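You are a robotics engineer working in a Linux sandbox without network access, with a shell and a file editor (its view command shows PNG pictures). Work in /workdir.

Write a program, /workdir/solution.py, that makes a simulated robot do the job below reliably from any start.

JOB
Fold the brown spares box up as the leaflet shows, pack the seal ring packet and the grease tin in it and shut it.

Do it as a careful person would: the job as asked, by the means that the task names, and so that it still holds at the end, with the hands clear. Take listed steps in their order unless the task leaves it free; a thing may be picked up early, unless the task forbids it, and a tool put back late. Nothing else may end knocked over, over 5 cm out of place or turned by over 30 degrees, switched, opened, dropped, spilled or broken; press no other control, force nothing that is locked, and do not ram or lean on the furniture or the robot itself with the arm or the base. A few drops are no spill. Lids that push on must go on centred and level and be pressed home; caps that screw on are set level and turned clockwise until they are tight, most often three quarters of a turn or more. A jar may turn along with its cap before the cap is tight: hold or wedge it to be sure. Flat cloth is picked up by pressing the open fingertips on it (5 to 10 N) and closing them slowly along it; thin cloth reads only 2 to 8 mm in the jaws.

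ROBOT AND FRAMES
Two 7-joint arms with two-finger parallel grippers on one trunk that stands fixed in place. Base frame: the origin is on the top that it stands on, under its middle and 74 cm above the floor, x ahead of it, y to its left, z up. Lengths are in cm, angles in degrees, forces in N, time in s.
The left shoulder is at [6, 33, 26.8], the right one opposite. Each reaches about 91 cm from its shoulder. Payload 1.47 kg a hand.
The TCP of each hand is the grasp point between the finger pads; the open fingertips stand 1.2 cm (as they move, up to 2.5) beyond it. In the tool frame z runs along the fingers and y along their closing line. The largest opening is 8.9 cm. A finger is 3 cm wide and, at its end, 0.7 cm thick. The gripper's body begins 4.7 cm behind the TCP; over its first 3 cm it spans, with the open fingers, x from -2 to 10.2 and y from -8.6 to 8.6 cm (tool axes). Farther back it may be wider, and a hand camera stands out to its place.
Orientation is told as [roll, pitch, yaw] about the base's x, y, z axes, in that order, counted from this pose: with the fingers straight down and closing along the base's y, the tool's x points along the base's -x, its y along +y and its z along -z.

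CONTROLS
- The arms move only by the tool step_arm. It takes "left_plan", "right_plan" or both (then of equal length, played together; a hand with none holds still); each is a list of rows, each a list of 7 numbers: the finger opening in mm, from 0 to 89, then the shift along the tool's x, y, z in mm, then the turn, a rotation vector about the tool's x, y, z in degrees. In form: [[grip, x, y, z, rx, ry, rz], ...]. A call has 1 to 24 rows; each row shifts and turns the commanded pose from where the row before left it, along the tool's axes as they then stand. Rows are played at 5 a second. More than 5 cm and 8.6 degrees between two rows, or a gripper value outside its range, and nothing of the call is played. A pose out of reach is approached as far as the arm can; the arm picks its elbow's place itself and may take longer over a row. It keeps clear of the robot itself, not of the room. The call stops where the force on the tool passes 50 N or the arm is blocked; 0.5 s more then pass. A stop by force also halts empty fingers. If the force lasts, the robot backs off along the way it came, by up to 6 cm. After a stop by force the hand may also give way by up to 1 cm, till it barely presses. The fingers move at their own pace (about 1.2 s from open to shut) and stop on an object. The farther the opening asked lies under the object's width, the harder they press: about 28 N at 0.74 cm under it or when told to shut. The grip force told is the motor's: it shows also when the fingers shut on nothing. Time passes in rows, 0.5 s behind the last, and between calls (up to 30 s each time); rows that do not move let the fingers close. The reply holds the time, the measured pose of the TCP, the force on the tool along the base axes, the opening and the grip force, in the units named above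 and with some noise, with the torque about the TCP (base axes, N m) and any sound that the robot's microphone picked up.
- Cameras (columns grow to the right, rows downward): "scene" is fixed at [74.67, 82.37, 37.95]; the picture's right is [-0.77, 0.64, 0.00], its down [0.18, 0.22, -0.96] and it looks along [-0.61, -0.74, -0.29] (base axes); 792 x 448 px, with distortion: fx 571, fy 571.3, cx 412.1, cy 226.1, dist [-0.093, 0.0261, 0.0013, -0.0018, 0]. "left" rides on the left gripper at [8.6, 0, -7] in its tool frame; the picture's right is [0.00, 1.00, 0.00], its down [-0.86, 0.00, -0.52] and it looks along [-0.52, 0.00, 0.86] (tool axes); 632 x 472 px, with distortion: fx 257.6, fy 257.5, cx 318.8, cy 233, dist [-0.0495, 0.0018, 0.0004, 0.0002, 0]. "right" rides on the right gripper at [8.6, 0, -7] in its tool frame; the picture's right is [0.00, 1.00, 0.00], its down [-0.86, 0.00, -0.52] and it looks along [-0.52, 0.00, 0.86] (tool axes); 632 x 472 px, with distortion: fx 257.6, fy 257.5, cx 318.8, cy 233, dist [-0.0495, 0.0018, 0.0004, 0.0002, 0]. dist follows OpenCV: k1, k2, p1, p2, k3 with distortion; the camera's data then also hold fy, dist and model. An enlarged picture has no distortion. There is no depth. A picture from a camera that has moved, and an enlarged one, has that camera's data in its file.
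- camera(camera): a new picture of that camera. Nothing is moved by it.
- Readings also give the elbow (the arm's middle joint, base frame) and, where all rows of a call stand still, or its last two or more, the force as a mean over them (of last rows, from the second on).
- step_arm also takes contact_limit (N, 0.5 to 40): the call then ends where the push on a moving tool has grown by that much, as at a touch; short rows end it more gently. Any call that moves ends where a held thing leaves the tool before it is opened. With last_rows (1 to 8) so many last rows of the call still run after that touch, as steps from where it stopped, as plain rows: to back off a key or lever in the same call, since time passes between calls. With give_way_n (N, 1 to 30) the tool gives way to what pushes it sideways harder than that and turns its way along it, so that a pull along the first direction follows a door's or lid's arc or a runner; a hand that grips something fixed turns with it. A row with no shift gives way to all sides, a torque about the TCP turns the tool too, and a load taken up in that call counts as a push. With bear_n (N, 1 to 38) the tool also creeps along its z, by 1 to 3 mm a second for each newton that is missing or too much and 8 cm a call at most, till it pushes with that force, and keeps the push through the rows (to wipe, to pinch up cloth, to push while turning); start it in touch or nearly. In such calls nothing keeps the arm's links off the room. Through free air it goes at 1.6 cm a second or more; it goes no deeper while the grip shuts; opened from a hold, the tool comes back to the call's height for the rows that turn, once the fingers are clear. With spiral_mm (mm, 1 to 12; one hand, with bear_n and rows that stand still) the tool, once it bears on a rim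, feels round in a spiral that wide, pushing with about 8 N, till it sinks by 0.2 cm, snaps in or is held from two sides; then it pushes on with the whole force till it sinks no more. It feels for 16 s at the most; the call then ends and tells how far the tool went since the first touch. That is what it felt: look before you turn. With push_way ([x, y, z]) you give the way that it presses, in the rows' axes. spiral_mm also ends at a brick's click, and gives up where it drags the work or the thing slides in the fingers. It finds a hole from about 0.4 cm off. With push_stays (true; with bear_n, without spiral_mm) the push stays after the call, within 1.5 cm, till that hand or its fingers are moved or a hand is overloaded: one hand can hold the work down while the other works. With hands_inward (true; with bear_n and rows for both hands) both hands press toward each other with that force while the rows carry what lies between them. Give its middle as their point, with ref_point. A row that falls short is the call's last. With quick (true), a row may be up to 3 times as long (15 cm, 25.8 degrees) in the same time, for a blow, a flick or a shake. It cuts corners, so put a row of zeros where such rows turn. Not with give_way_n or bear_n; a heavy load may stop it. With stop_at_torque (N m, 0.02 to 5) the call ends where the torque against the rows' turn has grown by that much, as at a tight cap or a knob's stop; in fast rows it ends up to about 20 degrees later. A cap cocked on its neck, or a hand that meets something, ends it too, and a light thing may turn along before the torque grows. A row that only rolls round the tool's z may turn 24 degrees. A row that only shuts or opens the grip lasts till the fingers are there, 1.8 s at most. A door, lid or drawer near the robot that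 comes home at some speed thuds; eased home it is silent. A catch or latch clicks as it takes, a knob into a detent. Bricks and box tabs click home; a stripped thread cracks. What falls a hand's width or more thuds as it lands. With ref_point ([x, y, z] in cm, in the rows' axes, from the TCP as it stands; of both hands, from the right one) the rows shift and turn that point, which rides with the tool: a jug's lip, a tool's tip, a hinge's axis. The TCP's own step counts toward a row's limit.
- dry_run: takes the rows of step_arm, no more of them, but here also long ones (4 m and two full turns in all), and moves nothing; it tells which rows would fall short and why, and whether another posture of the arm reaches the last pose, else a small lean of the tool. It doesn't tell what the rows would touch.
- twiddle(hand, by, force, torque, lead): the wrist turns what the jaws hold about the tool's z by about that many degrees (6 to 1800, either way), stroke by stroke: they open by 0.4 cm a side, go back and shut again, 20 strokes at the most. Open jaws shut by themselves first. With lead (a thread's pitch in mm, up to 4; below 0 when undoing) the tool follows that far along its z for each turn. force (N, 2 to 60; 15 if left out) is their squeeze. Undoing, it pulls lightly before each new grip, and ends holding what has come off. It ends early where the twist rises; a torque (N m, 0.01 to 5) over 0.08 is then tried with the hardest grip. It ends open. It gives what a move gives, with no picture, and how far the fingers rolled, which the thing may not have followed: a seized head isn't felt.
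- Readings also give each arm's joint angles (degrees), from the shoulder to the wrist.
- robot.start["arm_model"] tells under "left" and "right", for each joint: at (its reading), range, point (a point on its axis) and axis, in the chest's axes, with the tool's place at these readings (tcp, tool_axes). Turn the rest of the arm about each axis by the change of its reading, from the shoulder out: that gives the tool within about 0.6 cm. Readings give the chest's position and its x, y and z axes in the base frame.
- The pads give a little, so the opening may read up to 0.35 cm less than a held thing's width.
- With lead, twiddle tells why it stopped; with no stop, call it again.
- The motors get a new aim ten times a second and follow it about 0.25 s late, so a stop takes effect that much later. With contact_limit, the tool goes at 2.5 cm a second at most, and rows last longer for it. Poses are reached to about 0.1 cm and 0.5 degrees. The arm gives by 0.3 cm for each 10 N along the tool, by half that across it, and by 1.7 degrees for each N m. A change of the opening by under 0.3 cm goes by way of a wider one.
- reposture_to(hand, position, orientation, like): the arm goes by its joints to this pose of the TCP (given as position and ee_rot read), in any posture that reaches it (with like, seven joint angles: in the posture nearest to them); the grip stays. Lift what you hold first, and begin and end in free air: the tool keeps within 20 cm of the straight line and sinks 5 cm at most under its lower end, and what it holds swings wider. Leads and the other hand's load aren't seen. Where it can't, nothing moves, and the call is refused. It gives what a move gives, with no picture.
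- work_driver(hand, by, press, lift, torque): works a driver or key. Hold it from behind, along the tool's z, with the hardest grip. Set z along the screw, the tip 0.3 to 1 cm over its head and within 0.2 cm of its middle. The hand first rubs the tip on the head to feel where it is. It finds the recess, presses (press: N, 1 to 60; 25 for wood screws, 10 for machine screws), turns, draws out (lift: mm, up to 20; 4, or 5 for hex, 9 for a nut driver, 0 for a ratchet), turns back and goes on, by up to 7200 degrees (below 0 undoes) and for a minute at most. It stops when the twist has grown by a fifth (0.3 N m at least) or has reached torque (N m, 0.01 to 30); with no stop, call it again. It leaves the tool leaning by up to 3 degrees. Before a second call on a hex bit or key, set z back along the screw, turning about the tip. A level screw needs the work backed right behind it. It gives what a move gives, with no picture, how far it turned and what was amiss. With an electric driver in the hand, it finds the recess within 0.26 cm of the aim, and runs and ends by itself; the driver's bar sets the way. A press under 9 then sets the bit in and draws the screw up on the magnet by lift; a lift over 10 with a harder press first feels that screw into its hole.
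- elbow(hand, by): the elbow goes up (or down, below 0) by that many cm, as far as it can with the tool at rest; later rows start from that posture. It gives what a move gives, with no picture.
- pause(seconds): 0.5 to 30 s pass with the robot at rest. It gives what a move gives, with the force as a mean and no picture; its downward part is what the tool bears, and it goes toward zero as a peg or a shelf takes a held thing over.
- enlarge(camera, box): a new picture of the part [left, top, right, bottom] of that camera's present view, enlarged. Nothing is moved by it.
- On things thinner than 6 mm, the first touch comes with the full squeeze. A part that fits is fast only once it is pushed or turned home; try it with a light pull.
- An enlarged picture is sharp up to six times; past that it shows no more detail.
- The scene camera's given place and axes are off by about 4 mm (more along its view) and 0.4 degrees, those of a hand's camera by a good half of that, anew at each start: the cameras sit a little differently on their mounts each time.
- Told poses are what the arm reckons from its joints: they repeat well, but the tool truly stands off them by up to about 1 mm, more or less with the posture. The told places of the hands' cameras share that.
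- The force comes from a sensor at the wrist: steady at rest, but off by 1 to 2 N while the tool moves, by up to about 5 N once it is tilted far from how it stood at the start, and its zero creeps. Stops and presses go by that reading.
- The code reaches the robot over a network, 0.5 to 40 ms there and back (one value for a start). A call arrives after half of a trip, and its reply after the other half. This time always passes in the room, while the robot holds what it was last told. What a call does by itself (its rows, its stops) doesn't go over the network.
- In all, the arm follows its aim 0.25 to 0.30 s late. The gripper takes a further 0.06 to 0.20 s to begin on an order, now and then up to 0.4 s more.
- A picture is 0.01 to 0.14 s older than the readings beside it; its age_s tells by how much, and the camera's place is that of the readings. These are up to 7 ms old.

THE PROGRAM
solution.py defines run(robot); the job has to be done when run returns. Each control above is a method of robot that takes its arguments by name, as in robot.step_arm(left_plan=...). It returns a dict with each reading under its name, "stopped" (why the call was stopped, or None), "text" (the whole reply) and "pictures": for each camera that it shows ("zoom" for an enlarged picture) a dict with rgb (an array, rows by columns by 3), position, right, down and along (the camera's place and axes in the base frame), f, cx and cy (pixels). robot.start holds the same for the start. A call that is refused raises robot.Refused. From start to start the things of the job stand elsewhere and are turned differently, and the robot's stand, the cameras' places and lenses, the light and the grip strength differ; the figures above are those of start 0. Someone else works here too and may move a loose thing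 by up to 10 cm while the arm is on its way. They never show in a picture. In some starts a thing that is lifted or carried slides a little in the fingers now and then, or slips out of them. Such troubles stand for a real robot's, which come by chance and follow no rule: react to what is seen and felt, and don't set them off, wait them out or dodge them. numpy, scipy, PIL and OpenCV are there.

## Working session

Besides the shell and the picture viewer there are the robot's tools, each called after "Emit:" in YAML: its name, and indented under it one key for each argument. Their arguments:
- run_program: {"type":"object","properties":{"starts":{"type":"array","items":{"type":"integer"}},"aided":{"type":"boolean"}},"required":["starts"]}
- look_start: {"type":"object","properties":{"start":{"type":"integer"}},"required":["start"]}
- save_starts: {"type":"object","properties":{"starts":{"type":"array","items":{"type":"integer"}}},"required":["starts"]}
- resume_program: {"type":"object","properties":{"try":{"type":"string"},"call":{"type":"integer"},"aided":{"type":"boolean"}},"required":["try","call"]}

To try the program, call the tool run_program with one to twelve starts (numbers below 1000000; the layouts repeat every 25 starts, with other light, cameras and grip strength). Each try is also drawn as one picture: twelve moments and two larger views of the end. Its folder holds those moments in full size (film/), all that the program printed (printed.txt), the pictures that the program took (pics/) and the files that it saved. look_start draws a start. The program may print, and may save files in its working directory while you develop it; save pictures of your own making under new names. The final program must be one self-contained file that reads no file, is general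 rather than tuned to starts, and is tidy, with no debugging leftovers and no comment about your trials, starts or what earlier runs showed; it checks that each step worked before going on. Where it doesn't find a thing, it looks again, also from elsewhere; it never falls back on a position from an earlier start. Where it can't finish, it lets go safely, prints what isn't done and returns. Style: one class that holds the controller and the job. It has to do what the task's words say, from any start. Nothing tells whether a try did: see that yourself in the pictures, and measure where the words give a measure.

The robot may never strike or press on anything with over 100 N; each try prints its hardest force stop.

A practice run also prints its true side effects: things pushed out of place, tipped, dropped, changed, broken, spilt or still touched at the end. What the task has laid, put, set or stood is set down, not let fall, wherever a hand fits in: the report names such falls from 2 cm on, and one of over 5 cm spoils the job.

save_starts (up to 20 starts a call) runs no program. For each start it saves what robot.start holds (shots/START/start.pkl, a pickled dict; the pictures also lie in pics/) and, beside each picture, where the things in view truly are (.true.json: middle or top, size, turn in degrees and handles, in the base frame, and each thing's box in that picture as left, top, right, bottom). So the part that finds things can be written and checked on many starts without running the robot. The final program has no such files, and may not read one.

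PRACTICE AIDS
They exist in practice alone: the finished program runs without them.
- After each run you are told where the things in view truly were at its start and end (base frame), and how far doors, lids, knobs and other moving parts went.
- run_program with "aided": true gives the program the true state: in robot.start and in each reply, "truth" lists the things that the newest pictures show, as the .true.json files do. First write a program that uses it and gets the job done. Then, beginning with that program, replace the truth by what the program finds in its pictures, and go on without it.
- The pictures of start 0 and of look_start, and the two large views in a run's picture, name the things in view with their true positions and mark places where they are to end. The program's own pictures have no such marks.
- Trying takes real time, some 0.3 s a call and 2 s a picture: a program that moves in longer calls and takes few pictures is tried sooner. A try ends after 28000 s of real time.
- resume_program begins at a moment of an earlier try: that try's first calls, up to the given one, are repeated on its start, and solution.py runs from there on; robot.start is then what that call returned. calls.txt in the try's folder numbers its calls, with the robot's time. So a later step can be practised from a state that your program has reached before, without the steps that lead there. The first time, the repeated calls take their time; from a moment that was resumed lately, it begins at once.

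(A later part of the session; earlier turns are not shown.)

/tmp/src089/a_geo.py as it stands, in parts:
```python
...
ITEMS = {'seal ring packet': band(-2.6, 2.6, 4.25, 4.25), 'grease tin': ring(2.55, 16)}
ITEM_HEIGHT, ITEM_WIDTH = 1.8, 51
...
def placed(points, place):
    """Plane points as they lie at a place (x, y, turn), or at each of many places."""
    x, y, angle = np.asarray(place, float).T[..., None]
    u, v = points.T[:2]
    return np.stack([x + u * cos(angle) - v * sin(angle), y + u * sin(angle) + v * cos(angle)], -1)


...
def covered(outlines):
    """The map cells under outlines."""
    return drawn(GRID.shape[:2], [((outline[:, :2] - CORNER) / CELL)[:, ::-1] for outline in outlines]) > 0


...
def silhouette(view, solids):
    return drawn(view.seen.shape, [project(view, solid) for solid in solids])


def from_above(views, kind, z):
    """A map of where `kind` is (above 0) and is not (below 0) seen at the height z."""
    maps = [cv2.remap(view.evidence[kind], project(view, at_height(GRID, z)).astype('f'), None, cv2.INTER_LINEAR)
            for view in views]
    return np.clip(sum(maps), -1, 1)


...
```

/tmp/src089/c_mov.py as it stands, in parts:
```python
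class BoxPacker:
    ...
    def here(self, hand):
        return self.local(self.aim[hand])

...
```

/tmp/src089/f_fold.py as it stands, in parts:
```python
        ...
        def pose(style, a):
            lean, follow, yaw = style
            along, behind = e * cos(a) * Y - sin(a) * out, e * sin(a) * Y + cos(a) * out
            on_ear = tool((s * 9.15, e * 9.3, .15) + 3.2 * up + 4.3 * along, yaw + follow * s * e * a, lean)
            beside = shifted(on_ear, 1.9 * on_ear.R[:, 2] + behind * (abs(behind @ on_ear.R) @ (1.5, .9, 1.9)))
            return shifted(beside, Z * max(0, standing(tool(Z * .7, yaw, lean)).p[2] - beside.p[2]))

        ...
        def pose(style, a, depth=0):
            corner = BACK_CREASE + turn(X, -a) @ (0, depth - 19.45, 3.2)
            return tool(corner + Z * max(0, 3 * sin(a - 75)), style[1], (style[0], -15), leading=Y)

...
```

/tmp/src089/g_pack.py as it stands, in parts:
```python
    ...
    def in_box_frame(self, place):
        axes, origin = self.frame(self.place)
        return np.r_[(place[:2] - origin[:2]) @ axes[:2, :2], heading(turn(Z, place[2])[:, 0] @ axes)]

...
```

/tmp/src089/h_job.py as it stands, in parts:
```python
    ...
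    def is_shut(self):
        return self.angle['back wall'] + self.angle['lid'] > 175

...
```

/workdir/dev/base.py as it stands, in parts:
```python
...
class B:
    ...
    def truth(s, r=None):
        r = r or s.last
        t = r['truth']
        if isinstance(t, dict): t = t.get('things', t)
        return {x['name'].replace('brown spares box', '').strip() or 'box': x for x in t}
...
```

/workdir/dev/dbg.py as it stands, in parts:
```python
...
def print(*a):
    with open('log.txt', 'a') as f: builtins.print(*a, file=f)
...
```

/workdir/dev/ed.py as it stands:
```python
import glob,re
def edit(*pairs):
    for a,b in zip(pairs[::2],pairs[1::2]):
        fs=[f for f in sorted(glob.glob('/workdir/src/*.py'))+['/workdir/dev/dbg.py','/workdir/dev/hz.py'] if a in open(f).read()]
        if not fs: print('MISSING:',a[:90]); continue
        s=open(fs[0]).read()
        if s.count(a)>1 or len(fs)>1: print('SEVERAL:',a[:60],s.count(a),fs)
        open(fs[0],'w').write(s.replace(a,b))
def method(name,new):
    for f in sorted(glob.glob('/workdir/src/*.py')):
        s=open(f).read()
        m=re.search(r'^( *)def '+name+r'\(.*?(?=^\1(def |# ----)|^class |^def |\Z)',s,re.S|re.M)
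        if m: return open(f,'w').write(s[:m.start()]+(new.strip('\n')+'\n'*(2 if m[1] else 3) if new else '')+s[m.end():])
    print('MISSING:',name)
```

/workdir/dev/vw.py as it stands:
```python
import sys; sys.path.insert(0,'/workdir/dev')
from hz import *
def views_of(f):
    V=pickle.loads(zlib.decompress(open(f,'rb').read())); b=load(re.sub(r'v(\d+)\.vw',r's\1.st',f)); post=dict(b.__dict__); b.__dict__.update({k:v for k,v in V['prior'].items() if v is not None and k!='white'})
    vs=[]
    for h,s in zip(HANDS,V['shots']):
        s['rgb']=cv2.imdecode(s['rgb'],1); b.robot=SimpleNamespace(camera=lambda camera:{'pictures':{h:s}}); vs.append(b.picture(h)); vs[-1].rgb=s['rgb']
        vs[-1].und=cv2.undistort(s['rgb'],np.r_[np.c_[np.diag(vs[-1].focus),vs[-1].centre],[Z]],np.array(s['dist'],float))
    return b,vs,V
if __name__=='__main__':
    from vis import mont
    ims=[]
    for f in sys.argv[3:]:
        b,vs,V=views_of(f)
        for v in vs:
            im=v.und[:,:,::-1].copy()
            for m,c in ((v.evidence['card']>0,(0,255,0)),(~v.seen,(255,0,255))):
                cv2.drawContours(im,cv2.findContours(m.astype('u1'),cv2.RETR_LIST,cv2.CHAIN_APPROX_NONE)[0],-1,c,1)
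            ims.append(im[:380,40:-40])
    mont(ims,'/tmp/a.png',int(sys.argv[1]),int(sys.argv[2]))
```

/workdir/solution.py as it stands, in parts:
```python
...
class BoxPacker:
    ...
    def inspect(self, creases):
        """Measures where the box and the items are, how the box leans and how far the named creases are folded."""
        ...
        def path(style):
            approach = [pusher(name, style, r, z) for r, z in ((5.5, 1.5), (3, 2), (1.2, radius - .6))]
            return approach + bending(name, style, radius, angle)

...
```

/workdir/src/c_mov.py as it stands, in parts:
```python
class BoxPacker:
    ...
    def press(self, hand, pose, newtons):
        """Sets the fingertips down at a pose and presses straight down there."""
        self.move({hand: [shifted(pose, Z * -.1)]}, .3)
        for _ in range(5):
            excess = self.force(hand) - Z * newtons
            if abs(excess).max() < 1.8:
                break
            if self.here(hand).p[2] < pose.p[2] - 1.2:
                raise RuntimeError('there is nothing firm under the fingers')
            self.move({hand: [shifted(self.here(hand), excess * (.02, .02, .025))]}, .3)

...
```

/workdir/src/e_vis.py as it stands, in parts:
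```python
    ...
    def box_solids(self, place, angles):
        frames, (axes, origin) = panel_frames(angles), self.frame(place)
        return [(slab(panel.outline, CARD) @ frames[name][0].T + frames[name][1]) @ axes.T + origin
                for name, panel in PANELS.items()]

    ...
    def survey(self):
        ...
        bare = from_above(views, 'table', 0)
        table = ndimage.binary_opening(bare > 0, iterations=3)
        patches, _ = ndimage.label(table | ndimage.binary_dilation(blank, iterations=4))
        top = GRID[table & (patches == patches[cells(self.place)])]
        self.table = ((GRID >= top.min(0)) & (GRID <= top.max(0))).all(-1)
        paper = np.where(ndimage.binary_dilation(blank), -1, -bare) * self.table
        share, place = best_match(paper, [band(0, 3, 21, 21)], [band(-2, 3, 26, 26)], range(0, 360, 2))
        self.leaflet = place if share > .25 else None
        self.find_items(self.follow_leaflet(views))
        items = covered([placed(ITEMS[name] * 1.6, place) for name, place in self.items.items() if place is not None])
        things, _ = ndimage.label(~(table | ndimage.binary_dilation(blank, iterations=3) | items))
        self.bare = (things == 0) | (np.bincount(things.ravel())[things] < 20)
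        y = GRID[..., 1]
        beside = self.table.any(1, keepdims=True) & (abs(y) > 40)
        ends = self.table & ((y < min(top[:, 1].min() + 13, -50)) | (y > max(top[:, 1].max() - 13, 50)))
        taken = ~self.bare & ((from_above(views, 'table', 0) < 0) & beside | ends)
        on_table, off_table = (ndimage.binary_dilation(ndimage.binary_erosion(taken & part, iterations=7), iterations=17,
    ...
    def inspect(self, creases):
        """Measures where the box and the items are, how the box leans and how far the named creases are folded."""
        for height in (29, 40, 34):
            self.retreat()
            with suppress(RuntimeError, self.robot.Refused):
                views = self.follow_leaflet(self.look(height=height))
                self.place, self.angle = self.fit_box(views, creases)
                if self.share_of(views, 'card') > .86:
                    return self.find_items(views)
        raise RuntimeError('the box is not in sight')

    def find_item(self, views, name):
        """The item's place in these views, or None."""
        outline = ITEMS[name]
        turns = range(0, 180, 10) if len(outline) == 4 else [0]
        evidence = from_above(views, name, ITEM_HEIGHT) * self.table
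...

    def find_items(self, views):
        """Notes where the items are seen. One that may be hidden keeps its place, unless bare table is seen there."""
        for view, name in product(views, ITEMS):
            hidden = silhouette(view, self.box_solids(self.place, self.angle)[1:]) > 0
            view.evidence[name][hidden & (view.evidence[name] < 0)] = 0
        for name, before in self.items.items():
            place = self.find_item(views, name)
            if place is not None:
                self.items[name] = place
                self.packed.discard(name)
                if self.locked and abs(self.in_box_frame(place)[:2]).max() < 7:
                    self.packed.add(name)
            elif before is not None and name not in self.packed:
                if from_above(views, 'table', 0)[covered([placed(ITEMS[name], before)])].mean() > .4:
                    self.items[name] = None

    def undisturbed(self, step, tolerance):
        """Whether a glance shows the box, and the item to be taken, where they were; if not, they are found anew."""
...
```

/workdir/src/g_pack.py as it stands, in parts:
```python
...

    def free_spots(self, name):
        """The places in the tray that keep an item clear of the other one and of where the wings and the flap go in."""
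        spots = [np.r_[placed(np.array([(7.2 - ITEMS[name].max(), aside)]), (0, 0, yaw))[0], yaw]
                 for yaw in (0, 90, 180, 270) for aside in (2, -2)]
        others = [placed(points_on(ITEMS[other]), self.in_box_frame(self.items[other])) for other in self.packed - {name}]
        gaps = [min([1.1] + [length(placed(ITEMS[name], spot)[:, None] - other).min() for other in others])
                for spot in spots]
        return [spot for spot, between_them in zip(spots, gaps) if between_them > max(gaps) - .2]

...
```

```bash
cd /workdir; cat > /tmp/e.py <<'EOF'
exec(open('dev/ed.py').read())
method('find_items','''    def find_items(self, views):
        """Notes where the items are seen. One that may be hidden keeps its place, unless bare table is seen there.

        While one may lie hidden in the tray, what looks like it elsewhere is taken for something else."""
        for view, name in product(views, ITEMS):
            hidden = silhouette(view, self.box_solids(self.place, self.angle)[1:]) > 0
            view.evidence[name][hidden & (view.evidence[name] < 0)] = 0
        for name, before in self.items.items():
            place, there = self.find_item(views, name), before is not None and covered([placed(ITEMS[name], before)])
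            if self.in_tray(before) and not self.in_tray(place) and from_above(views, name, ITEM_HEIGHT)[there].mean() > -.3:
                continue
            if place is not None:
                self.items[name] = place
                self.packed = self.packed | {name} if self.in_tray(place) else self.packed - {name}
            elif before is not None and name not in self.packed and from_above(views, 'table', 0)[there].mean() > .4:
                self.items[name] = None
''')
edit("""                    return self.find_items(views)
""","""                    return self.is_shut() or self.find_items(views)
""",
"""    def free_spots(self, name):""","""    def in_tray(self, place):
        return self.locked and place is not None and abs(self.in_box_frame(place)[:2]).max() < 7

    def free_spots(self, name):""")
edit("""                    return self.is_shut() or self.find_items(views)
        raise RuntimeError('the box is not in sight')
""","""                    break
        else:
            raise RuntimeError('the box is not in sight')
        if not self.is_shut():
            self.find_items(views)
""")
EOF
python3 /tmp/e.py; sed -n '/def inspect/,/def undisturbed/p' src/e_vis.py; awk 'length>125' src/*.py; cat src/f_fold.py
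```

```text
    def inspect(self, creases):
        """Measures where the box and the items are, how the box leans and how far the named creases are folded."""
        for height in (29, 40, 34):
            self.retreat()
            with suppress(RuntimeError, self.robot.Refused):
                views = self.follow_leaflet(self.look(height=height))
                self.place, self.angle = self.fit_box(views, creases)
                if self.share_of(views, 'card') > .86:
                    break
        else:
            raise RuntimeError('the box is not in sight')
        if not self.is_shut():
            self.find_items(views)

    def find_item(self, views, name):
        """The item's place in these views, or None."""
        outline = ITEMS[name]
        turns = range(0, 180, 10) if len(outline) == 4 else [0]
        evidence = from_above(views, name, ITEM_HEIGHT) * self.table
        share, place = best_match(evidence, [outline], [outline * 1.4], turns)
        if share < .6:
            return None
        return climb(lambda at: support(views, name, [slab(placed(outline, at), ITEM_HEIGHT)]), place, (.4, .4, 4), 3)

    def find_items(self, views):
        """Notes where the items are seen. One that may be hidden keeps its place, unless bare table is seen there.

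        While one may lie hidden in the tray, what looks like it elsewhere is taken for something else."""
        for view, name in product(views, ITEMS):
            hidden = silhouette(view, self.box_solids(self.place, self.angle)[1:]) > 0
            view.evidence[name][hidden & (view.evidence[name] < 0)] = 0
        for name, before in self.items.items():
            place, there = self.find_item(views, name), before is not None and covered([placed(ITEMS[name], before)])
            if self.in_tray(before) and not self.in_tray(place) and from_above(views, name, ITEM_HEIGHT)[there].mean() > -.3:
                continue
            if place is not None:
                self.items[name] = place
                self.packed = self.packed | {name} if self.in_tray(place) else self.packed - {name}
            elif before is not None and name not in self.packed and from_above(views, 'table', 0)[there].mean() > .4:
                self.items[name] = None

    def undisturbed(self, step, tolerance):
    # ---- Folding ----
    # Each action first yields the ways in which its two roles can be played. It is resumed with the parts chosen, once
    # the hands stand just above their first poses.

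    def holders(self, middle, *creases):
        """The role of pressing the box down near a point of its middle line, while these creases are folded."""
        spots = ((0, 3, 0, 10), (0, 5, 0, 10), (0, 0, 0, 0), (0, 3, 15, 10), (2, 3, 25, 0), (0, 0, 15, 10), (0, 3, 0, 20),
                 (1, 5, 20, 22), (-2, 4, -10, 10))
        poses = [standing(tool(np.array([u, middle + e * v, CARD]), yaw, (lean_u, e * lean_v)))
                 for u, v, lean_u, lean_v in spots for e in (1, -1) for yaw in (e * 90, 0 if u >= 0 else 180)]
        ways = [Way(None, [pose]) for pose in poses if self.over_table(pose)]
        return self.off_card(ways, 1, creases) if creases else ways

    def off_card(self, ways, count, creases=()):
        """The ways in whose first `count` poses the hand keeps off the raised card."""
        card = self.raised_points(creases)
        return [way for way in ways
                if all(gap(hand_balls(pose.g) @ pose.R.T + pose.p, RADII[HAND], card, 0) > .4 for pose in way.path[:count])]

    def over_table(self, pose):
        return self.table[cells(tips_of(self.world(pose))[:2] + ring(2, 4))].all()

    def pinches(self, names, places, leans):
        """Pairs of poses with the open fingers astride a raised panel: as it leans now, and as it stands upright."""
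        for name, lean, v, yaw in product(names, leans, places, (90, -90)):
            yield [tool(PANELS[name].out * (PANELS[name].hinge + overhang / 2) + (0, v, 1.3), yaw, (0, lean),
                        32 + 10 * abs(overhang)) for overhang in (WIDTH[name] * cos(self.angle[name]), 0)]

    def pinch(self, part):
        self.move({part.hand: part.path[:2]}, .6)
        if not 1.2 < self.grip(part.hand, 0) < 8:
            raise RuntimeError('the fingers missed the card')

    def raise_pair(self, names):
        """Squeezes two opposite edges till both creases give, then pushes each panel upright against the other hand."""
        def go(pairs, *path):
            self.move({part.hand: [pusher(name, part.style, *spot) for spot in path] for name, part in pairs}, .4)

        width, flat = WIDTH[names[0]], [name for name in names if self.angle[name] < 15]
        beside, wide = (width * cos(min(map(self.angle.get, names))) + 1, -.1, 6), (width + 2.8, 0, 10)
        stages = beside, *[wide] * bool(flat), (width - .4, 0), (0, 3), (width - .4, .3)
        pairs = list(zip(names, (yield [[Way(style, [pusher(name, style, *spot) for spot in stages], 2 * style[0])
                                         for style in pusher_styles(name)] for name in names])))
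        go(pairs, beside)
        if flat:
            together = {part.hand: -PANELS[name].out for name, part in pairs}
            radius = beside[0] - self.nudge(together, 28 if len(flat) == 2 else 36, 19, 8 - 2.2 * len(flat))
            go([pair for pair in pairs if pair[0] in flat], (radius, 1, 4), (radius - .2, width * .46))
            self.wait(2)
            go(pairs, (wide[0], width * .46, wide[2]), wide, (width - .4, 0))
        for name, part in sorted(pairs, key=lambda pair: -self.angle[pair[0]]):
            arc = [(width * cos(a) - np.interp(a, (20, 50, 90), (1.2, .8, -.1)), max(0, width * sin(a) - 1.2))
                   for a in np.linspace(np.clip(self.angle[name], 14, 60), 90, 14)]
            go([(name, part)], *arc, (.15, .1))
        self.wait(5)
        go(pairs, stages[-1])
        self.angle.update({name: 86 if name in self.creased else 50 for name in names})

    def overfold(self, name, angle):
        """Bends a raised panel well past upright, so that it springs back to about upright."""
        radius = WIDTH[name] * .755

        def path(style):
            approach = [pusher(name, style, r, z) for r, z in ((5.5, 1.5), (3, 2), (1.2, radius - .6))]
            return approach + bending(name, style, radius, angle)

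        holders = self.holders(24.5 * (name in WINGS), name)
        part, holder = yield [[Way(style, path(style)[::3], style[0] / 10) for style in pusher_styles(name)],
                              [way._replace(key=tips_of(way.path[0])[1] / 10) for way in holders]]
        self.press(holder.hand, holder.path[0], 20)
        self.crease(name, angle, part.hand, path(part.style), 6)

    def crease(self, name, angle, hand, path, seconds):
        """Bends a panel along a path to an angle, holds it so that the crease sets, and eases off again."""
        self.move({hand: path[:-2] + between(path[-3], path[-2], 3) + between(path[-2], path[-1], 3)}, 1)
        self.wait(seconds)
        self.move({hand: path[:-9:-1]})
        self.angle[name] = SET_SHARE * angle
        self.creased.add(name)

    def fold_ear(self, name, angle):
        """Sweeps an ear round its upright crease into the box."""
        (s, e), wall = np.sign(PANELS[name].outline[0]), self.angle[PANELS[name].parent]
        up, out = np.array([(s * cos(wall), 0, sin(wall)), (s * sin(wall), 0, -cos(wall))])

        def pose(style, a):
            lean, follow, yaw = style
            along, behind = e * cos(a) * Y - sin(a) * out, e * sin(a) * Y + cos(a) * out
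            on_ear = tool((s * 9.15, e * 9.3, .15) + 3.2 * up + 4.3 * along, yaw + follow * s * e * a, lean)
            beside = shifted(on_ear, 1.9 * on_ear.R[:, 2] + behind * (abs(behind @ on_ear.R) @ (1.5, .9, 1.9)))
            return shifted(beside, Z * max(0, standing(tool(Z * .7, yaw, lean)).p[2] - beside.p[2]))

        sweep = np.linspace(self.angle[name] - np.clip(self.angle[name], 0, 17) - 30, angle, 13)
        styles = product(((0, 0), (12 + 4 * s, 0), (8 + 4 * s, 12 * e)), (0, .5), range(0, 360, 45))
        part, holder = yield [[Way(style, [pose(style, a) for a in sweep[::3]]) for style in styles], self.holders(0, name)]
        self.press(holder.hand, holder.path[0], 13)
        self.crease(name, angle, part.hand, [pose(part.style, a) for a in sweep], 3)

    def square_sides(self):
        """Holds each side upright for a while, since folding the ears has made them sag."""
        grasps = [self.pinches([name], (0, 3, -3, 6, -6), (0, 10, -10)) for name in SIDES]
        for part in (yield [[Way(None, [astride] * 2) for astride, _ in poses] for poses in grasps]):
            self.pinch(part)
            self.wait(4)
            self.grip(part.hand, part.path[0].g)
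        self.angle.update(dict.fromkeys(SIDES, 86))
        self.squared = True

    def raise_end(self, name, width, part, holder):
        """Turns up an end of the blank: one hand lifts the box a little, and lowers it as the other pushes on the edge."""
        self.pinch(holder)
        grasp = self.here(holder.hand)
        self.move({holder.hand: [shifted(grasp, 2 * Z)], part.hand: part.path[:1]}, 1)
        self.move({part.hand: [pusher(name, part.style[0], width, .15)]}, .4)
        if self.nudge({part.hand: -PANELS[name].out}, 5.5, 9, 1.6) > 1.5:
            raise RuntimeError('the edge of the card was not felt')
        arc = [pusher(name, part.style[0], width * cos(a) - np.interp(a, (30, 90), (.6, 0)),
                      width * sin(a) + np.interp(a, (0, 25), (.2, -1.4))) for a in range(5, 91, 5)]
        self.move({part.hand: arc, holder.hand: [shifted(grasp, z * Z) for z in np.linspace(1.6, 0, 5)]})

    def roll_front(self):
        """Raises the front wall, rolls it over the ears and pinches the inner wall down against it."""
        def over(style):
            arc = [(a, np.interp(a, (120, 150), (2.3, 1.9)), 1) for a in range(90, 171, 10)] + [(163, 2.5, 1), (180, 4.3, 0)]
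            return [pusher('front wall', (style[0] * aside, *style[1:]), r * cos(a), RIM + r * sin(a))
                    for a, r, aside in arc]

        if 'wall top' in self.creased:
            return (yield from self.catch_front())
        ways = []
        for lean, along, yaw, spun in product((0, 15), (5, -5), (0, 180), (0, 180)):
            style, jaws = (along, yaw, lean), partial(astride_front, (spun, lean))
            path = [pusher('front wall', style, 12.2, .15), *over(style)[-2:],
                    jaws(-4, 5.6, 0), jaws(2, 5.6, 60), jaws(-.5, .7, 0)]
            ways.append(Way((style, jaws), path, 2 * np.sign(along)))
        grasps = [Way(None, [*poses, tool(np.array([0, 18, CARD]), heading(poses[0].R[:, 0]))], 2 * np.sign(poses[0].p[0]))
                  for poses in self.pinches(SIDES, (4, 6, 2), (0, 15))]
        part, holder = yield [ways, [grasp for grasp in grasps if self.over_table(grasp.path[-1])]]
        hand, (style, jaws), (beside, _, on_lid) = part.hand, part.style, holder.path
        if self.angle['front wall'] < 15:
            self.raise_end('front wall', 11.2, part, holder)
            path = over(style)[:-2]
        else:
            self.pinch(holder)
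            edge = (4, 2.5), (.15, 4.1), (.1, 5.9), (-.6, 6.1), (-1.9, 5.9)
            path = [pusher('front wall', (0, *style[1:]), r, z) for r, z in edge]
        self.angle.update(zip(FRONT, (50, 45, 15)))
        self.move({hand: path}, 1)
        self.nudge({hand: -Z}, 25, 30, 1)
        self.wait(3)
        self.creased.add('wall top')
        self.move({hand: over(style)[-2:]}, 1)
        self.grip(holder.hand, beside.g)
        self.move({holder.hand: [beside, shifted(beside, 6 * Z), shifted(on_lid, 7 * Z), shifted(on_lid, Z)]}, 2)
        self.press(holder.hand, on_lid, 15)
        self.move({hand: [jaws(opening / 10 - 4, 5.6, opening) for opening in range(0, 61, 6)]})
        self.tuck_front(hand, jaws, (1.7, 4.2, 55), (1.1, 3.7, 47))

    def catch_front(self):
        """Takes a front wall that has sprung back half rolled between the open fingers, and rolls it on."""
        stages = (5.7, 1.4, 89, 45), (.1, 4, 89, 45), (.1, 4, 64, 45), (.1, 4.1, 54, 30), (.1, 4.1, 47, 15), (-.5, .7, 0)
        styles = [partial(astride_front, style) for style in product((0, 180), (0, 15, -15))]
        part, holder = yield [[Way(jaws, [jaws(*stage) for stage in stages]) for jaws in styles], self.holders(20, *FRONT)]
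        self.press(holder.hand, holder.path[0], 15)
        self.move({part.hand: part.path[:1]}, .6)
        self.tuck_front(part.hand, part.style, *stages[1:-1], (.3, 3.8, 42))

    def tuck_front(self, hand, jaws, *first):
        """Bends the inner wall down with the inner finger, while the outer one keeps the front wall up."""
        self.clicks = 0
        for stage in *first, (.5, 3.2, 39), (.1, 2, 35), (.5, .7, 35), (0, .7, 20), (-.5, .7, 0):
            self.move({hand: [jaws(*stage)]}, .4)
            if self.force(hand)[2] > 20:
                raise RuntimeError('an ear is in the way')
        self.double_up(hand)

    def double_up(self, hand):
        """Pinches the rolled wall flat. Its tabs drag on the base, so that may take several goes."""
        for _ in range(9):
            if self.grip(hand, 0) < 11:
                break
            self.grip(hand, self.measured(hand).g + 4)
        if not 5 < self.grip(hand, 0) < 15:
            raise RuntimeError('the front wall is not doubled up')
        self.wait(2)
        self.angle.update(dict.fromkeys(SIDES + FRONT + FRONT_EARS, 90))

    def lock_front(self):
        """Presses on the doubled wall till both its tabs have clicked into the base."""
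        ways = [Way(None, [tool(np.array([0, -9.2, z]), yaw, opening=34) for z in (1, 7)]
                    + [tool(np.array([u, -9.2, 6.5]), yaw) for u in (0, -4, 4)]) for yaw in (0, 180)]
        part, _ = yield [ways, self.idle()]
        hand, (astride, above, *tops) = part.hand, part.path
        self.double_up(hand)
        self.grip(hand, astride.g)
        self.move({hand: [above]}, 2)
        self.grip(hand, 0)
        for top in filter(self.over_table, tops):
            self.move({hand: [top, shifted(top, Z * -.6)]}, .5)
            self.nudge({hand: -Z}, 15, 30, 1.2)
            self.move({hand: [top]}, .5)
            if self.clicks >= 2:
                break
        self.locked = self.clicks > 0

    def swing(self, hand, poses, newtons):
        """Swings the tray or the lid round the back crease, by friction: the fingers keep pushing toward the crease."""
        depth, path = 0, []
        for pose in poses:
            inward = (BACK_CREASE - pose.p) * (0, 1, 1)
            inward /= length(inward)
            self.move({hand: [shifted(pose, inward * depth)]}, 1)
            depth += self.nudge({hand: inward}, newtons, 30, .6 if path else 2)
            path.append(self.here(hand))
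            if depth > 2.8:
                raise RuntimeError('the card does not follow')
        return path

    def raise_back(self):
        """Folds the back wall square to the base, by holding it down and tipping the tray up against it and back."""
        def pose(style, a, depth=0):
            corner = BACK_CREASE + turn(X, -a) @ (0, depth - 19.45, 3.2)
            return tool(corner + Z * max(0, 3 * sin(a - 75)), style[1], (style[0], -15), leading=Y)

        first = self.angle['base'] + self.angle['back wall']
        ways = [Way(style, [pose(style, first, -1.2), pose(style, 45), pose(style, 90), pose(style, 30)])
                for style in product((0, 12, 25), (-90, 90))]
        holders = [Way(None, [standing(tool(np.array([0, 12.4, CARD]), yaw, (lean, 26)))])
                   for lean in (0, 10) for yaw in (90, 45, 135, 0)]
        part, holder = yield [ways, holders]
        self.press(holder.hand, holder.path[0], 16)
        self.creased -= set(BACK_EARS)  # if they stand in the way, they are folded again
        path = self.swing(part.hand, [pose(part.style, a) for a in np.linspace(first, 90, 13)], 5)
        self.creased |= {'back wall', *BACK_EARS}
        self.wait(2)
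        self.move({part.hand: path[::-1]}, 1)
        self.wait(5)
        self.move({part.hand: part.path[:1]}, 1)

    def lay_open(self):
        """Presses the tray and the lid down, till both stay on the table."""
        for part in (yield [self.holders(0), self.holders(24.5)]):
            self.press(part.hand, part.path[0], 6)
        self.wait(6)
        self.angle.update(dict.fromkeys(SPINE, 0))

    def fold_flap(self, name, angle):
        """Folds the flap to a little short of square: it then bears on the front wall and keeps the lid shut."""
        width = WIDTH[name]
        ways = [Way([style], [pusher(name, style, width + 1, .15), bending(name, style, 3.3, angle)[-1]],
                    2 * np.sign(style[0])) for lean in (0, 15, -15) for style in product((5, -5, 3, -3), (0, 180), [lean])]
        part, holder = yield [ways, [Way(None, poses, 2 * np.sign(poses[0].p[0]))
                                     for poses in self.pinches(WINGS, (24, 22, 20.5), (0, -15))]]
        if self.angle[name] < 25:
            self.raise_end(name, width, part, holder)
        else:
            self.pinch(holder)
        approach = pusher(name, part.style[0], 2, 2)
        self.crease(name, angle, part.hand, [approach] + bending(name, part.style[0], 3.3, angle), 4)

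    def lift_lid(self, hand, style):
        """Gets the fingers under the ridge of a lid that lies flat. Returns the angle from which to push it on."""
        if self.angle['back wall'] + self.angle['lid'] < 15:
            self.swing(hand, [at_ridge(style, a) for a in range(0, 21, 5)], 7)
            self.move({hand: [at_ridge(style, a, below=2.8) for a in (32, 41, 50)]}, .6)
            self.wait(3)
            if length(self.force(hand)) < 2.3:  # the ridge has slid up the fingers; else it has stuck and bent the lid up
                return 55
            self.move({hand: [at_ridge(style, a, outside=2) for a in (36, 21, 5)]}, 2)
        return 13

    def shut(self):
        """Swings the lid over while the other hand backs the box, then guides the flap in behind the front wall."""
        def lid(style, a, r):
            leaning = np.interp(a, (50, 85), (0, -20)) * (r < 8)
            return pusher('back wall', style, .15 * sin(a) - r * cos(a), RIM + r * sin(a) + .15 * cos(a), leaning)

        def guide(style, v, z):
            return pusher('front wall', style, -9.65 - v, z, inward=-20)

        styles = [(along, 0, lean) for lean in (0, 12, 28) for along in (0, 3)]
        ways = [Way(style, [at_ridge(style, 0, outside=2.5), at_ridge(style, 90, below=3), lid(style, 85, 3.5),
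                            lid(style, 8, 6), lid(style, 0, 15)]) for style in styles[:4]]
        guides = [Way(style, [guide(style, v, z) for v, z in ((-11, 4.3), (-9.9, 4.3), (-9.9, 4.3), (-8, 6.9), (-19, 9))])
                  for style in styles]
        part, backer = yield [ways, guides]
        hand, style = part.hand, part.style
        self.move({backer.hand: backer.path[:2], hand: part.path[:1]})
        up = [at_ridge(style, a, below=4.7 - 1.5 * sin(a)) for a in np.linspace(self.lift_lid(hand, style), 90, 10)]
        if self.move({hand: up + [lid(style, 78, 15), lid(style, 85, 3.5)]}, contact_limit=15):
            raise RuntimeError('the lid does not come up')
        if self.move({hand: [lid(style, a, r) for a, r in np.linspace((78, 3.8), (22, 6), 9)]}, contact_limit=15):
            self.creased -= set(WINGS)
            raise RuntimeError('a wing does not go in')
        self.move({backer.hand: [guide(backer.style, v, z) for v, z in ((-12, 4.3), (-12, 6.9), (-8, 6.9))]}, .6)
        self.move({hand: [lid(style, 8, 6)]}, .15)
        self.move({backer.hand: [guide(backer.style, -10, 7), backer.path[-1]]}, 1)
        self.move({hand: [lid(style, 1, 6)]}, .15)
        if self.force(hand)[2] > 12:
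            raise RuntimeError('the lid does not go down')
        self.move({hand: [lid(style, 10, 6), lid(style, 7, 15), part.path[-1]]}, .6)
        self.nudge({hand: -Z}, 4, 12, .6)
        self.wait(6)
        self.angle.update({'back wall': 89, 'lid': 91, 'flap': 89})
```

```bash
cd /workdir; grep -l "nothing firm" runs/*/log.txt runs/*/printed.txt; grep -B10 -A8 "nothing firm" runs/081_start100/log.txt | cut -c1-170; grep -B6 -A2 "STOP.*limit" runs/088_start134/log.txt | cut -c1-220 | head -50
```

```text
runs/081_start100/log.txt
runs/089_start156/printed.txt
runs/089_start166/printed.txt
     . 444 l[ 3.6 -0.6  0. ] r[-3.4 -0.2  1.7] nG=90 [ 1.  -0.   2.3]
     . 446 l[ 0.2 -0.4 -0.2] r[ 0.  -0.1 -0.5] BW=4 fG=52 nG=51 [0.8 0.2 1.7]
  #452 t727 [25.2 -3.1  1.6] err [-0.  -0.3 -0.1] BW=4/4 fG=52/52 nG=51/51
FOLD THE FAR WING
  room 2.2 [('l', (26, 0, 0)), ('r', None)]
     . 461 r[-0.3 -0.3  0.7] BW=1 [0.  0.3 0.1]
     . 462 r[-0.8 -2.3  6.8]  [0.  0.3 0.1]
     . 463 r[-0.8 -5.2 12.9]  [0.  0.4 0.1]
     . 464 r[-1.3 -4.3 14.4]  [0.  0.4 0.1]
     . 465 r[-0.8 -4.5 17.3]  [0.  0.4 0.1]
Trying to fold the far wing: there is nothing firm under the fingers.
  #472 t755 [25.2 -3.2  1.9] err [ 0.1 -0.2  0.2] 
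FOLD THE FAR WING
  room 2.7 [('l', (28.5, 180, 15)), ('r', None)]
     . 485 r[-0.1 -0.1  1.4]  [-0.1  0.2 -0.2]
     . 486 r[-1.1 -2.5  8.8]  [-0.1  0.3 -0.2]
     . 487 r[-2.2 -4.8 12.8]  [-0.1  0.3 -0.2]
     . 488 r[-2.1 -5.2 16.1] BW=-0 [-0.1  0.3 -0.2]
     . 489 r[-2.1 -3.3 16.5]  [-0.1  0.3 -0.2]
```

```bash
cd /workdir; cat > /tmp/e.py <<'EOF'
exec(open('dev/ed.py').read())
edit("""            if self.here(hand).p[2] < pose.p[2] - 1.2:""","""            if self.here(hand).p[2] < pose.p[2] - 1.2 and excess[2] < -newtons / 2:""")
EOF
python3 /tmp/e.py; cat runs/089_start171/printed.txt runs/087_start134/printed.txt | cut -c1-250; grep -H "its limit" runs/0[789]*/printed.txt runs/0[78]*/log.txt | cut -c1-170
```

```text
Trying to set the grease tin aside: stopped in row 11 (left hand): the held thing left the tool; the commanded pose is now the measured one.
Trying to move the box: stopped in row 10 (left hand): the force on the tool passed its limit at 50 N (the readings are from after the stop); the commanded pose is now the measured one.
Trying to pack the seal ring packet: the box is not in sight.
Stopped: the box is not in sight. Not done: pack the seal ring packet
Trying to move the box: stopped in row 22 (left hand): the force on the tool passed its limit at 50 N (the readings are from after the stop); the commanded pose is now the measured one.
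Trying to move the box: stopped in row 8 (left hand): the force on the tool passed its limit at 50 N (the readings are from after the stop); the commanded pose is now the measured one.
Trying to shut the lid: the lid does not come up.
Trying to shut the lid: the lid does not come up.
Trying to shut the lid: the lid does not come up.
Trying to shut the lid: the lid does not come up.
Trying to shut the lid: the lid does not come up.
Trying to shut the lid: the lid does not come up.
Stopped: could not shut the lid. Not done: shut the lid
runs/087_start134/printed.txt:Trying to move the box: stopped in row 22 (left hand): the force on the tool passed its limit at 50 N (the readings are from after the stop)
runs/087_start134/printed.txt:Trying to move the box: stopped in row 8 (left hand): the force on the tool passed its limit at 50 N (the readings are from after the stop);
runs/089_start171/printed.txt:Trying to move the box: stopped in row 10 (left hand): the force on the tool passed its limit at 50 N (the readings are from after the stop)
runs/071_start37/log.txt:   STOP 91 step_arm stopped in row 15 (left hand): the force on the tool passed its limit at 50 N (the readings are from after the l[ 0.6 -0.5  2
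runs/071_start37/log.txt:Trying to fold the near side: stopped in row 15 (left hand): the force on the tool passed its limit at 50 N (the readings are from after the stop
runs/071_start47/log.txt:   STOP 185 step_arm stopped in row 15 (right hand): the force on the tool passed its limit at 50 N (the readings are from after th l[-1.6  0.6  
runs/071_start47/log.txt:Trying to fold the near side: stopped in row 15 (right hand): the force on the tool passed its limit at 50 N (the readings are from after the sto
runs/073_start59/log.txt:   STOP 191 step_arm stopped in row 2 (left hand): the force on the tool passed its limit at 50 N (the readings are from after the  l[-0.6 -0.5  
runs/073_start59/log.txt:Trying to raise the sides: stopped in row 2 (left hand): the force on the tool passed its limit at 50 N (the readings are from after the stop); t
runs/073_start60/log.txt:   STOP 296 step_arm stopped in row 1 (left hand): the force on the tool passed its limit at 50 N (the readings are from after the  l[ 0.2 -0.3  
runs/073_start60/log.txt:Trying to roll the front wall over: stopped in row 1 (left hand): the force on the tool passed its limit at 50 N (the readings are from after the
runs/073_start61/log.txt:   STOP 137 step_arm stopped in row 12 (right hand): the force on the tool passed its limit at 50 N (the readings are from after th l[-1.3 -0.4  
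runs/073_start61/log.txt:Trying to move the box: stopped in row 12 (right hand): the force on the tool passed its limit at 50 N (the readings are from after the stop); th
runs/075_start49/log.txt:   STOP 142 step_arm stopped in row 10 (left hand): the force on the tool passed its limit at 50 N (the readings are from after the l[-0.2  0.3  
runs/075_start49/log.txt:Trying to move the box: stopped in row 10 (left hand): the force on the tool passed its limit at 50 N (the readings are from after the stop); the
runs/076_start72/log.txt:   STOP 98 step_arm stopped in row 13 (left hand): the force on the tool passed its limit at 50 N (the readings are from after the l[-0.6  0.3  0
runs/076_start72/log.txt:Trying to move the box: stopped in row 13 (left hand): the force on the tool passed its limit at 50 N (the readings are from after the stop); the
runs/077_start83/log.txt:   STOP 70 step_arm stopped in row 16 (right hand): the force on the tool passed its limit at 50 N (the readings are from after th l[0.5 0.1 0.7]
runs/077_start83/log.txt:Trying to move the box: stopped in row 16 (right hand): the force on the tool passed its limit at 50 N (the readings are from after the stop); th
runs/077_start99/log.txt:   STOP 80 step_arm stopped in row 15 (right hand): the force on the tool passed its limit at 50 N (the readings are from after th l[0.  0.1 1.4]
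runs/077_start99/log.txt:Trying to move the box: stopped in row 15 (right hand): the force on the tool passed its limit at 50 N (the readings are from after the stop); th
runs/077_start99/log.txt:   STOP 638 step_arm stopped in row 20 (right hand): the force on the tool passed its limit at 50 N (the readings are from after th l[-0.6  0.1  
runs/077_start99/log.txt:Trying to raise the wings: stopped in row 20 (right hand): the force on the tool passed its limit at 50 N (the readings are from after the stop);
```

```bash
cd /workdir; bash dev/mk final; python3 -m pyflakes solution.py 2>/dev/null | head; cat > /tmp/t.py <<'EOF'
import sys; sys.path.insert(0,'/workdir/dev')
from vw import *
for r in 'runs/081_start121','runs/081_start107','runs/088_start134','runs/081_start120':
  fs=sorted(glob.glob(f'{r}/v*.vw'),key=lambda f:int(re.findall(r'v(\d+)\.vw',f)[0]))
  for f in fs[:1]+fs[-6:]:
    b,vs,V=views_of(f); b.retreat=lambda:0; b.look=lambda **k:vs; b.inspect(*V['creases']); print(f,b.packed,b.is_shut(),[None if p is None else (p[:2]-b.truth[n]['centre'][:2]) for n,p in b.items.items()])
EOF
python3 /tmp/t.py | cut -c6-170
```

```text
Traceback (most recent call last):
  File "/tmp/t.py", line 6, in <module>
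    b,vs,V=views_of(f); b.retreat=lambda:0; b.look=lambda **k:vs; b.inspect(*V['creases']); print(f,b.packed,b.is_shut(),[None if p is None else (p[:2]-b.truth[n]['centre'][:2]) for n,p in b.items.items()])
                                                                  ~~~~~~~~~^^^^^^^^^^^^^^^
  File "<string>", line 954, in inspect
AttributeError: 'types.SimpleNamespace' object has no attribute 'Refused'
```

```bash
cd /workdir; sed -i 's/b.retreat=lambda:0;/b.robot.Refused=KeyError; b.retreat=lambda:0;/' /tmp/t.py; python3 /tmp/t.py | cut -c6-170
```

```text
081_start121/v43.vw set() False [array([0.2, 0. ]), array([-0.2, -0.1])]
081_start121/v734.vw {'grease tin', 'seal ring packet'} False [array([-0.1,  0. ]), array([-0.1,  0. ])]
081_start121/v752.vw {'grease tin', 'seal ring packet'} False [array([-0.1,  0. ]), array([-0.2,  0. ])]
081_start121/v769.vw {'grease tin', 'seal ring packet'} False [array([ 0.1, -0. ]), array([-0.2,  0. ])]
081_start121/v794.vw {'grease tin', 'seal ring packet'} False [array([-0.1,  0. ]), array([-0.3, -0.1])]
081_start121/v798.vw {'grease tin', 'seal ring packet'} False [array([0.2, 0. ]), array([-0.1, -0.1])]
081_start121/v802.vw {'grease tin', 'seal ring packet'} False [array([0.1, 0. ]), array([-0.3,  0. ])]
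081_start107/v44.vw set() False [array([-0. ,  0.1]), array([ 0.1, -0.4])]
081_start107/v630.vw set() False [array([0., 0.]), array([ 0.1, -0.2])]
081_start107/v661.vw set() False [array([-0.1,  0.1]), array([ 0.1, -0.2])]
081_start107/v683.vw set() False [array([0.1, 0.1]), array([ 0.2, -0.2])]
081_start107/v705.vw {'seal ring packet'} False [array([-0.1,  0.1]), array([ 0.1, -0.2])]
081_start107/v729.vw {'grease tin', 'seal ring packet'} False [array([0. , 0.1]), array([ 0.1, -0. ])]
081_start107/v782.vw {'grease tin', 'seal ring packet'} True [array([-1. ,  0.7]), array([-0.2,  0.5])]
088_start134/v40.vw set() False [array([0.1, 0.1]), array([-0.1,  0.2])]
088_start134/v712.vw set() False [array([-0.1,  0.3]), array([-0.2,  0.2])]
088_start134/v734.vw {'seal ring packet'} False [array([-0.2, -0.1]), array([-0.1,  0.2])]
088_start134/v759.vw {'grease tin', 'seal ring packet'} False [array([-0.1,  0. ]), array([-0.1,  0.2])]
088_start134/v777.vw {'grease tin', 'seal ring packet'} False [array([-0.3,  0. ]), array([-0.1,  0.2])]
088_start134/v799.vw {'grease tin', 'seal ring packet'} False [array([-0.2, -0.1]), array([-0.1,  0.1])]
088_start134/v843.vw {'grease tin', 'seal ring packet'} True [array([ 0.2, -0.4]), array([0., 0.])]
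081_start120/v52.vw set() False [array([ 0.1, -0.1]), array([ 0.1, -0.1])]
081_start120/v486.vw set() False [array([ 0.1, -0.2]), array([-0.1, -0.2])]
081_start120/v512.vw set() False [array([ 0.1, -0.2]), array([ 0. , -0.2])]
081_start120/v537.vw {'seal ring packet'} False [array([-0.1,  0.2]), array([ 0.1, -0.1])]
081_start120/v564.vw {'grease tin', 'seal ring packet'} False [array([-0.1,  0.3]), array([0.1, 0.1])]
081_start120/v584.vw {'grease tin', 'seal ring packet'} False [array([-0.2,  0.2]), array([0. , 0.1])]
081_start120/v637.vw {'grease tin', 'seal ring packet'} True [array([-0.8,  1.2]), array([-0.1,  1.5])]
```

Emit:
run_program:
  starts: [175,176,177,179,182,185,186,187,190,192,194,196]
  aided: false

```text
start 175: the program ran to its end; ended at 1088 s after 650 calls; force stops 0; side effects: none; picture: runs/090_start175/film.png
truly, at the start (base frame, cm): brown spares box middle [18.3, 13.9, 0.2], turned 12.0 degrees; seal ring packet middle [23.2, -24.3, 0.9], turned -33.0 degrees; brown spares box inside top [18.3, 14.1, 0.3], turned 12.0 degrees; grease tin middle [13.3, -19.0, 0.9], turned -20.0 degrees; brown spares box right side middle [29.9, 16.4, 0.2], turned to 0.0 degrees (shut 90.0, open 0.0); brown spares box right front ear middle [32.4, 4.4, 0.2], turned to -0.0 degrees (shut 90.0, open 0.0); brown spares box right back ear middle [27.3, 28.4, 0.2], turned to 0.0 degrees (shut 90.0, open 0.0); brown spares box front wall middle [20.9, 1.8, 0.2], turned to -0.0 degrees (shut 90.0, open 0.0); brown spares box back wall middle [15.7, 25.9, 0.2], turned to -0.0 degrees (shut 90.0, open 0.0); brown spares box wall top middle [21.5, -1.1, 0.2], turned to -0.0 degrees (shut 90.0, open 0.0); brown spares box right lid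 wing middle [23.7, 40.1, 0.2], turned to 0.0 degrees (shut 90.0, open 0.0); brown spares box inner wall middle [22.2, -3.9, 0.2], turned to -0.0 degrees (shut 90.0, open 0.0); brown spares box lid middle [13.2, 37.5, 0.2], turned to 0.0 degrees (shut 90.0, open 0.0); brown spares box left side middle [6.8, 11.4, 0.2], turned to 0.0 degrees (shut 90.0, open 0.0); brown spares box left front ear middle [9.4, -0.6, 0.2], turned to -0.0 degrees (shut 90.0, open 0.0)
truly, at the end (base frame, cm): brown spares box inside top [25.4, -3.0, 0.3], turned -11.0 degrees; brown spares box wall top middle [23.5, -12.3, 5.5], turned to 81.6 degrees (shut 90.0, open 0.0); brown spares box lid middle [25.5, -2.5, 5.1], turned to 93.9 degrees (shut 90.0, open 0.0); brown spares box inner wall middle [23.6, -11.9, 2.9], turned to 97.5 degrees (shut 90.0, open 0.0); brown spares box front wall middle [23.5, -12.6, 2.8], turned to 89.5 degrees (shut 90.0, open 0.0); brown spares box lid flap middle [23.7, -11.5, 2.6], turned to 86.0 degrees (shut 90.0, open 0.0); brown spares box right lid wing middle [34.0, -4.4, 3.0], turned to 89.7 degrees (shut 90.0, open 0.0); brown spares box right side middle [34.3, -4.9, 2.8], turned to 89.6 degrees (shut 90.0, open 0.0); brown spares box left lid wing middle [17.0, -1.1, 3.0], turned to 94.1 degrees (shut 90.0, open 0.0); brown spares box left side middle [16.4, -1.3, 2.8], turned to 89.7 degrees (shut 90.0, open 0.0); brown spares box back wall middle [27.2, 6.4, 2.8], turned to 88.2 degrees (shut 90.0, open 0.0)
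truly, parts that move: brown spares box right side turns from 90 (shut) to 0 (open) degrees: 0 at the start, 0 to 144.1 on the way, 89.6 at the end; brown spares box right front ear turns from 90 (shut) to 0 (open) degrees: -0 at the start, -21.6 to 151.1 on the way, 89.6 at the end; brown spares box right back ear turns from 90 (shut) to 0 (open) degrees: 0 at the start, -21.5 to 159.4 on the way, 90 at the end; brown spares box front wall turns from 90 (shut) to 0 (open) degrees: -0 at the start, -0 to 90.8 on the way, 89.5 at the end; brown spares box back wall turns from 90 (shut) to 0 (open) degrees: -0 at the start, -0.3 to 90.6 on the way, 88.2 at the end; brown spares box wall top turns from 90 (shut) to 0 (open) degrees: -0 at the start, -0.2 to 97.1 on the way, 81.6 at the end; brown spares box right lid wing turns from 90 (shut) to 0 (open) degrees: 0 at the start, 0 to 162.5 on the way, 89.7 at the end; brown spares box inner wall turns from 90 (shut) to 0 (open) degrees: -0 at the start, -0 to 109 on the way, 97.5 at the end
The seal ring packet touched something on its way down.
The box is folded, packed and shut.

start 176: the program ran to its end; ended at 1322 s after 792 calls; force stops 0; side effects: none; picture: runs/090_start176/film.png
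truly, at the start (base frame, cm): brown spares box middle [18.6, 12.5, 0.2], turned -19.0 degrees; seal ring packet middle [23.1, -23.0, 0.9], turned -156.0 degrees; brown spares box inside top [18.6, 12.6, 0.3], turned -19.0 degrees; grease tin middle [8.8, -22.2, 0.9], turned -108.0 degrees; brown spares box right side middle [29.7, 8.5, 0.2], turned to 0.0 degrees (shut 90.0, open 0.0); brown spares box right front ear middle [25.6, -3.0, 0.2], turned to -0.0 degrees (shut 90.0, open 0.0); brown spares box right back ear middle [33.8, 20.1, 0.2], turned to 0.0 degrees (shut 90.0, open 0.0); brown spares box front wall middle [14.5, 0.8, 0.2], turned to -0.0 degrees (shut 90.0, open 0.0); brown spares box back wall middle [22.7, 24.1, 0.2], turned to -0.0 degrees (shut 90.0, open 0.0); brown spares box wall top middle [13.5, -2.0, 0.2], turned to -0.0 degrees (shut 90.0, open 0.0); brown spares box right lid wing middle [36.9, 32.0, 0.2], turned to 0.0 degrees (shut 90.0, open 0.0); brown spares box inner wall middle [12.5, -4.8, 0.2], turned to -0.0 degrees (shut 90.0, open 0.0)
truly, at the end (base frame, cm): brown spares box inside top [24.0, -6.1, 0.3], turned -15.0 degrees; brown spares box wall top middle [21.6, -15.3, 5.5], turned to 81.5 degrees (shut 90.0, open 0.0); brown spares box lid middle [24.2, -5.7, 5.1], turned to 93.5 degrees (shut 90.0, open 0.0); brown spares box inner wall middle [21.7, -15.0, 2.9], turned to 97.7 degrees (shut 90.0, open 0.0); brown spares box front wall middle [21.5, -15.7, 2.8], turned to 89.5 degrees (shut 90.0, open 0.0); brown spares box lid flap middle [21.8, -14.6, 2.6], turned to 86.5 degrees (shut 90.0, open 0.0); brown spares box right lid wing middle [32.5, -8.2, 3.0], turned to 89.5 degrees (shut 90.0, open 0.0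); brown spares box right side middle [32.9, -8.6, 2.8], turned to 89.7 degrees (shut 90.0, open 0.0); brown spares box left lid wing middle [15.8, -3.8, 3.0], turned to 93.4 degrees (shut 90.0, open 0.0); brown spares box left side middle [15.1, -4.0, 2.8], turned to 89.7 degrees (shut 90.0, open 0.0); brown spares box back wall middle [26.5, 3.1, 2.8], turned to 88.6 degrees (shut 90.0, open 0.0)
truly, parts that move: brown spares box right side turns from 90 (shut) to 0 (open) degrees: 0 at the start, 0 to 143.3 on the way, 89.7 at the end; brown spares box right front ear turns from 90 (shut) to 0 (open) degrees: -0 at the start, -19.6 to 149 on the way, 89.6 at the end; brown spares box right back ear turns from 90 (shut) to 0 (open) degrees: 0 at the start, -19.5 to 167.1 on the way, 93.5 at the end; brown spares box front wall turns from 90 (shut) to 0 (open) degrees: -0 at the start, -0 to 90.5 on the way, 89.5 at the end; brown spares box back wall turns from 90 (shut) to 0 (open) degrees: -0 at the start, -2.2 to 90.6 on the way, 88.6 at the end; brown spares box wall top turns from 90 (shut) to 0 (open) degrees: -0 at the start, -0 to 97.2 on the way, 81.5 at the end; brown spares box right lid wing turns from 90 (shut) to 0 (open) degrees: 0 at the start, 0 to 158.7 on the way, 89.5 at the end; brown spares box inner wall turns from 90 (shut) to 0 (open) degrees: -0 at the start, -0 to 109.3 on the way, 97.7 at the end
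The box is folded, packed and shut.

start 177: the program ran to its end; ended at 1054 s after 632 calls; force stops 0; side effects: none; picture: runs/090_start177/film.png
truly, at the start (base frame, cm): brown spares box middle [18.3, 0.0, 0.2], turned -6.0 degrees; seal ring packet middle [27.5, -30.2, 0.9], turned -175.0 degrees; brown spares box inside top [18.4, 0.2, 0.3], turned -6.0 degrees; grease tin middle [17.6, -32.4, 0.9], turned 154.0 degrees; brown spares box right side middle [30.1, -1.3, 0.2], turned to 0.0 degrees (shut 90.0, open 0.0); brown spares box right front ear middle [28.7, -13.5, 0.2], turned to -0.0 degrees (shut 90.0, open 0.0); brown spares box right back ear middle [31.4, 10.9, 0.2], turned to 0.0 degrees (shut 90.0, open 0.0); brown spares box front wall middle [17.0, -12.2, 0.2], turned to -0.0 degrees (shut 90.0, open 0.0); brown spares box wall top middle [16.6, -15.2, 0.2], turned to -0.0 degrees (shut 90.0, open 0.0); brown spares box inner wall middle [16.3, -18.1, 0.2], turned to -0.0 degrees (shut 90.0, open 0.0); brown spares box back wall middle [19.7, 12.3, 0.2], turned to -0.0 degrees (shut 90.0, open 0.0); brown spares box right lid wing middle [31.8, 23.1, 0.2], turned to 0.0 degrees (shut 90.0, open 0.0); black polishing bar middle [18.0, -107.0, 3.0], turned 84.0 degrees; white polishing bar middle [24.0, -107.0, 3.0], turned 93.0 degrees; red polishing bar middle [12.0, -107.0, 3.0], turned 96.0 degrees; green polishing bar middle [30.0, -107.0, 3.0], turned 90.0 degrees
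truly, at the end (base frame, cm): brown spares box inside top [25.8, -6.3, 0.3], turned -2.0 degrees; brown spares box wall top middle [25.5, -15.8, 5.5], turned to 81.9 degrees (shut 90.0, open 0.0); brown spares box lid middle [25.8, -5.8, 5.2], turned to 93.6 degrees (shut 90.0, open 0.0); brown spares box inner wall middle [25.5, -15.4, 2.9], turned to 97.2 degrees (shut 90.0, open 0.0); brown spares box front wall middle [25.5, -16.1, 2.8], turned to 89.5 degrees (shut 90.0, open 0.0); brown spares box lid flap middle [25.5, -15.0, 2.7], turned to 86.3 degrees (shut 90.0, open 0.0); brown spares box right lid wing middle [34.5, -6.4, 3.1], turned to 89.6 degrees (shut 90.0, open 0.0); brown spares box right side middle [35.0, -6.8, 2.8], turned to 89.7 degrees (shut 90.0, open 0.0); brown spares box back wall middle [26.1, 3.3, 2.8], turned to 88.1 degrees (shut 90.0, open 0.0); brown spares box left lid wing middle [17.3, -5.7, 3.1], turned to 93.9 degrees (shut 90.0, open 0.0); brown spares box left side middle [16.6, -6.1, 2.8], turned to 89.7 degrees (shut 90.0, open 0.0); leaflet middle [-19.3, 9.4, 13.3], turned 88.0 degrees
truly, parts that move: brown spares box right side turns from 90 (shut) to 0 (open) degrees: 0 at the start, 0 to 146.7 on the way, 89.7 at the end; brown spares box right front ear turns from 90 (shut) to 0 (open) degrees: -0 at the start, -27.9 to 147.7 on the way, 89.6 at the end; brown spares box right back ear turns from 90 (shut) to 0 (open) degrees: 0 at the start, -27.9 to 164.9 on the way, 92.5 at the end; brown spares box front wall turns from 90 (shut) to 0 (open) degrees: -0 at the start, -0 to 90.5 on the way, 89.5 at the end; brown spares box wall top turns from 90 (shut) to 0 (open) degrees: -0 at the start, -0 to 97.1 on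 the way, 81.9 at the end; brown spares box inner wall turns from 90 (shut) to 0 (open) degrees: -0 at the start, -0 to 108.3 on the way, 97.2 at the end; brown spares box back wall turns from 90 (shut) to 0 (open) degrees: -0 at the start, -0.5 to 90.7 on the way, 88.1 at the end; brown spares box right lid wing turns from 90 (shut) to 0 (open) degrees: 0 at the start, 0 to 161.3 on the way, 89.6 at the end
The box is folded, packed and shut.

start 179: the program ran to its end; ended at 1151 s after 664 calls; force stops 0; side effects: none; picture: runs/090_start179/film.png
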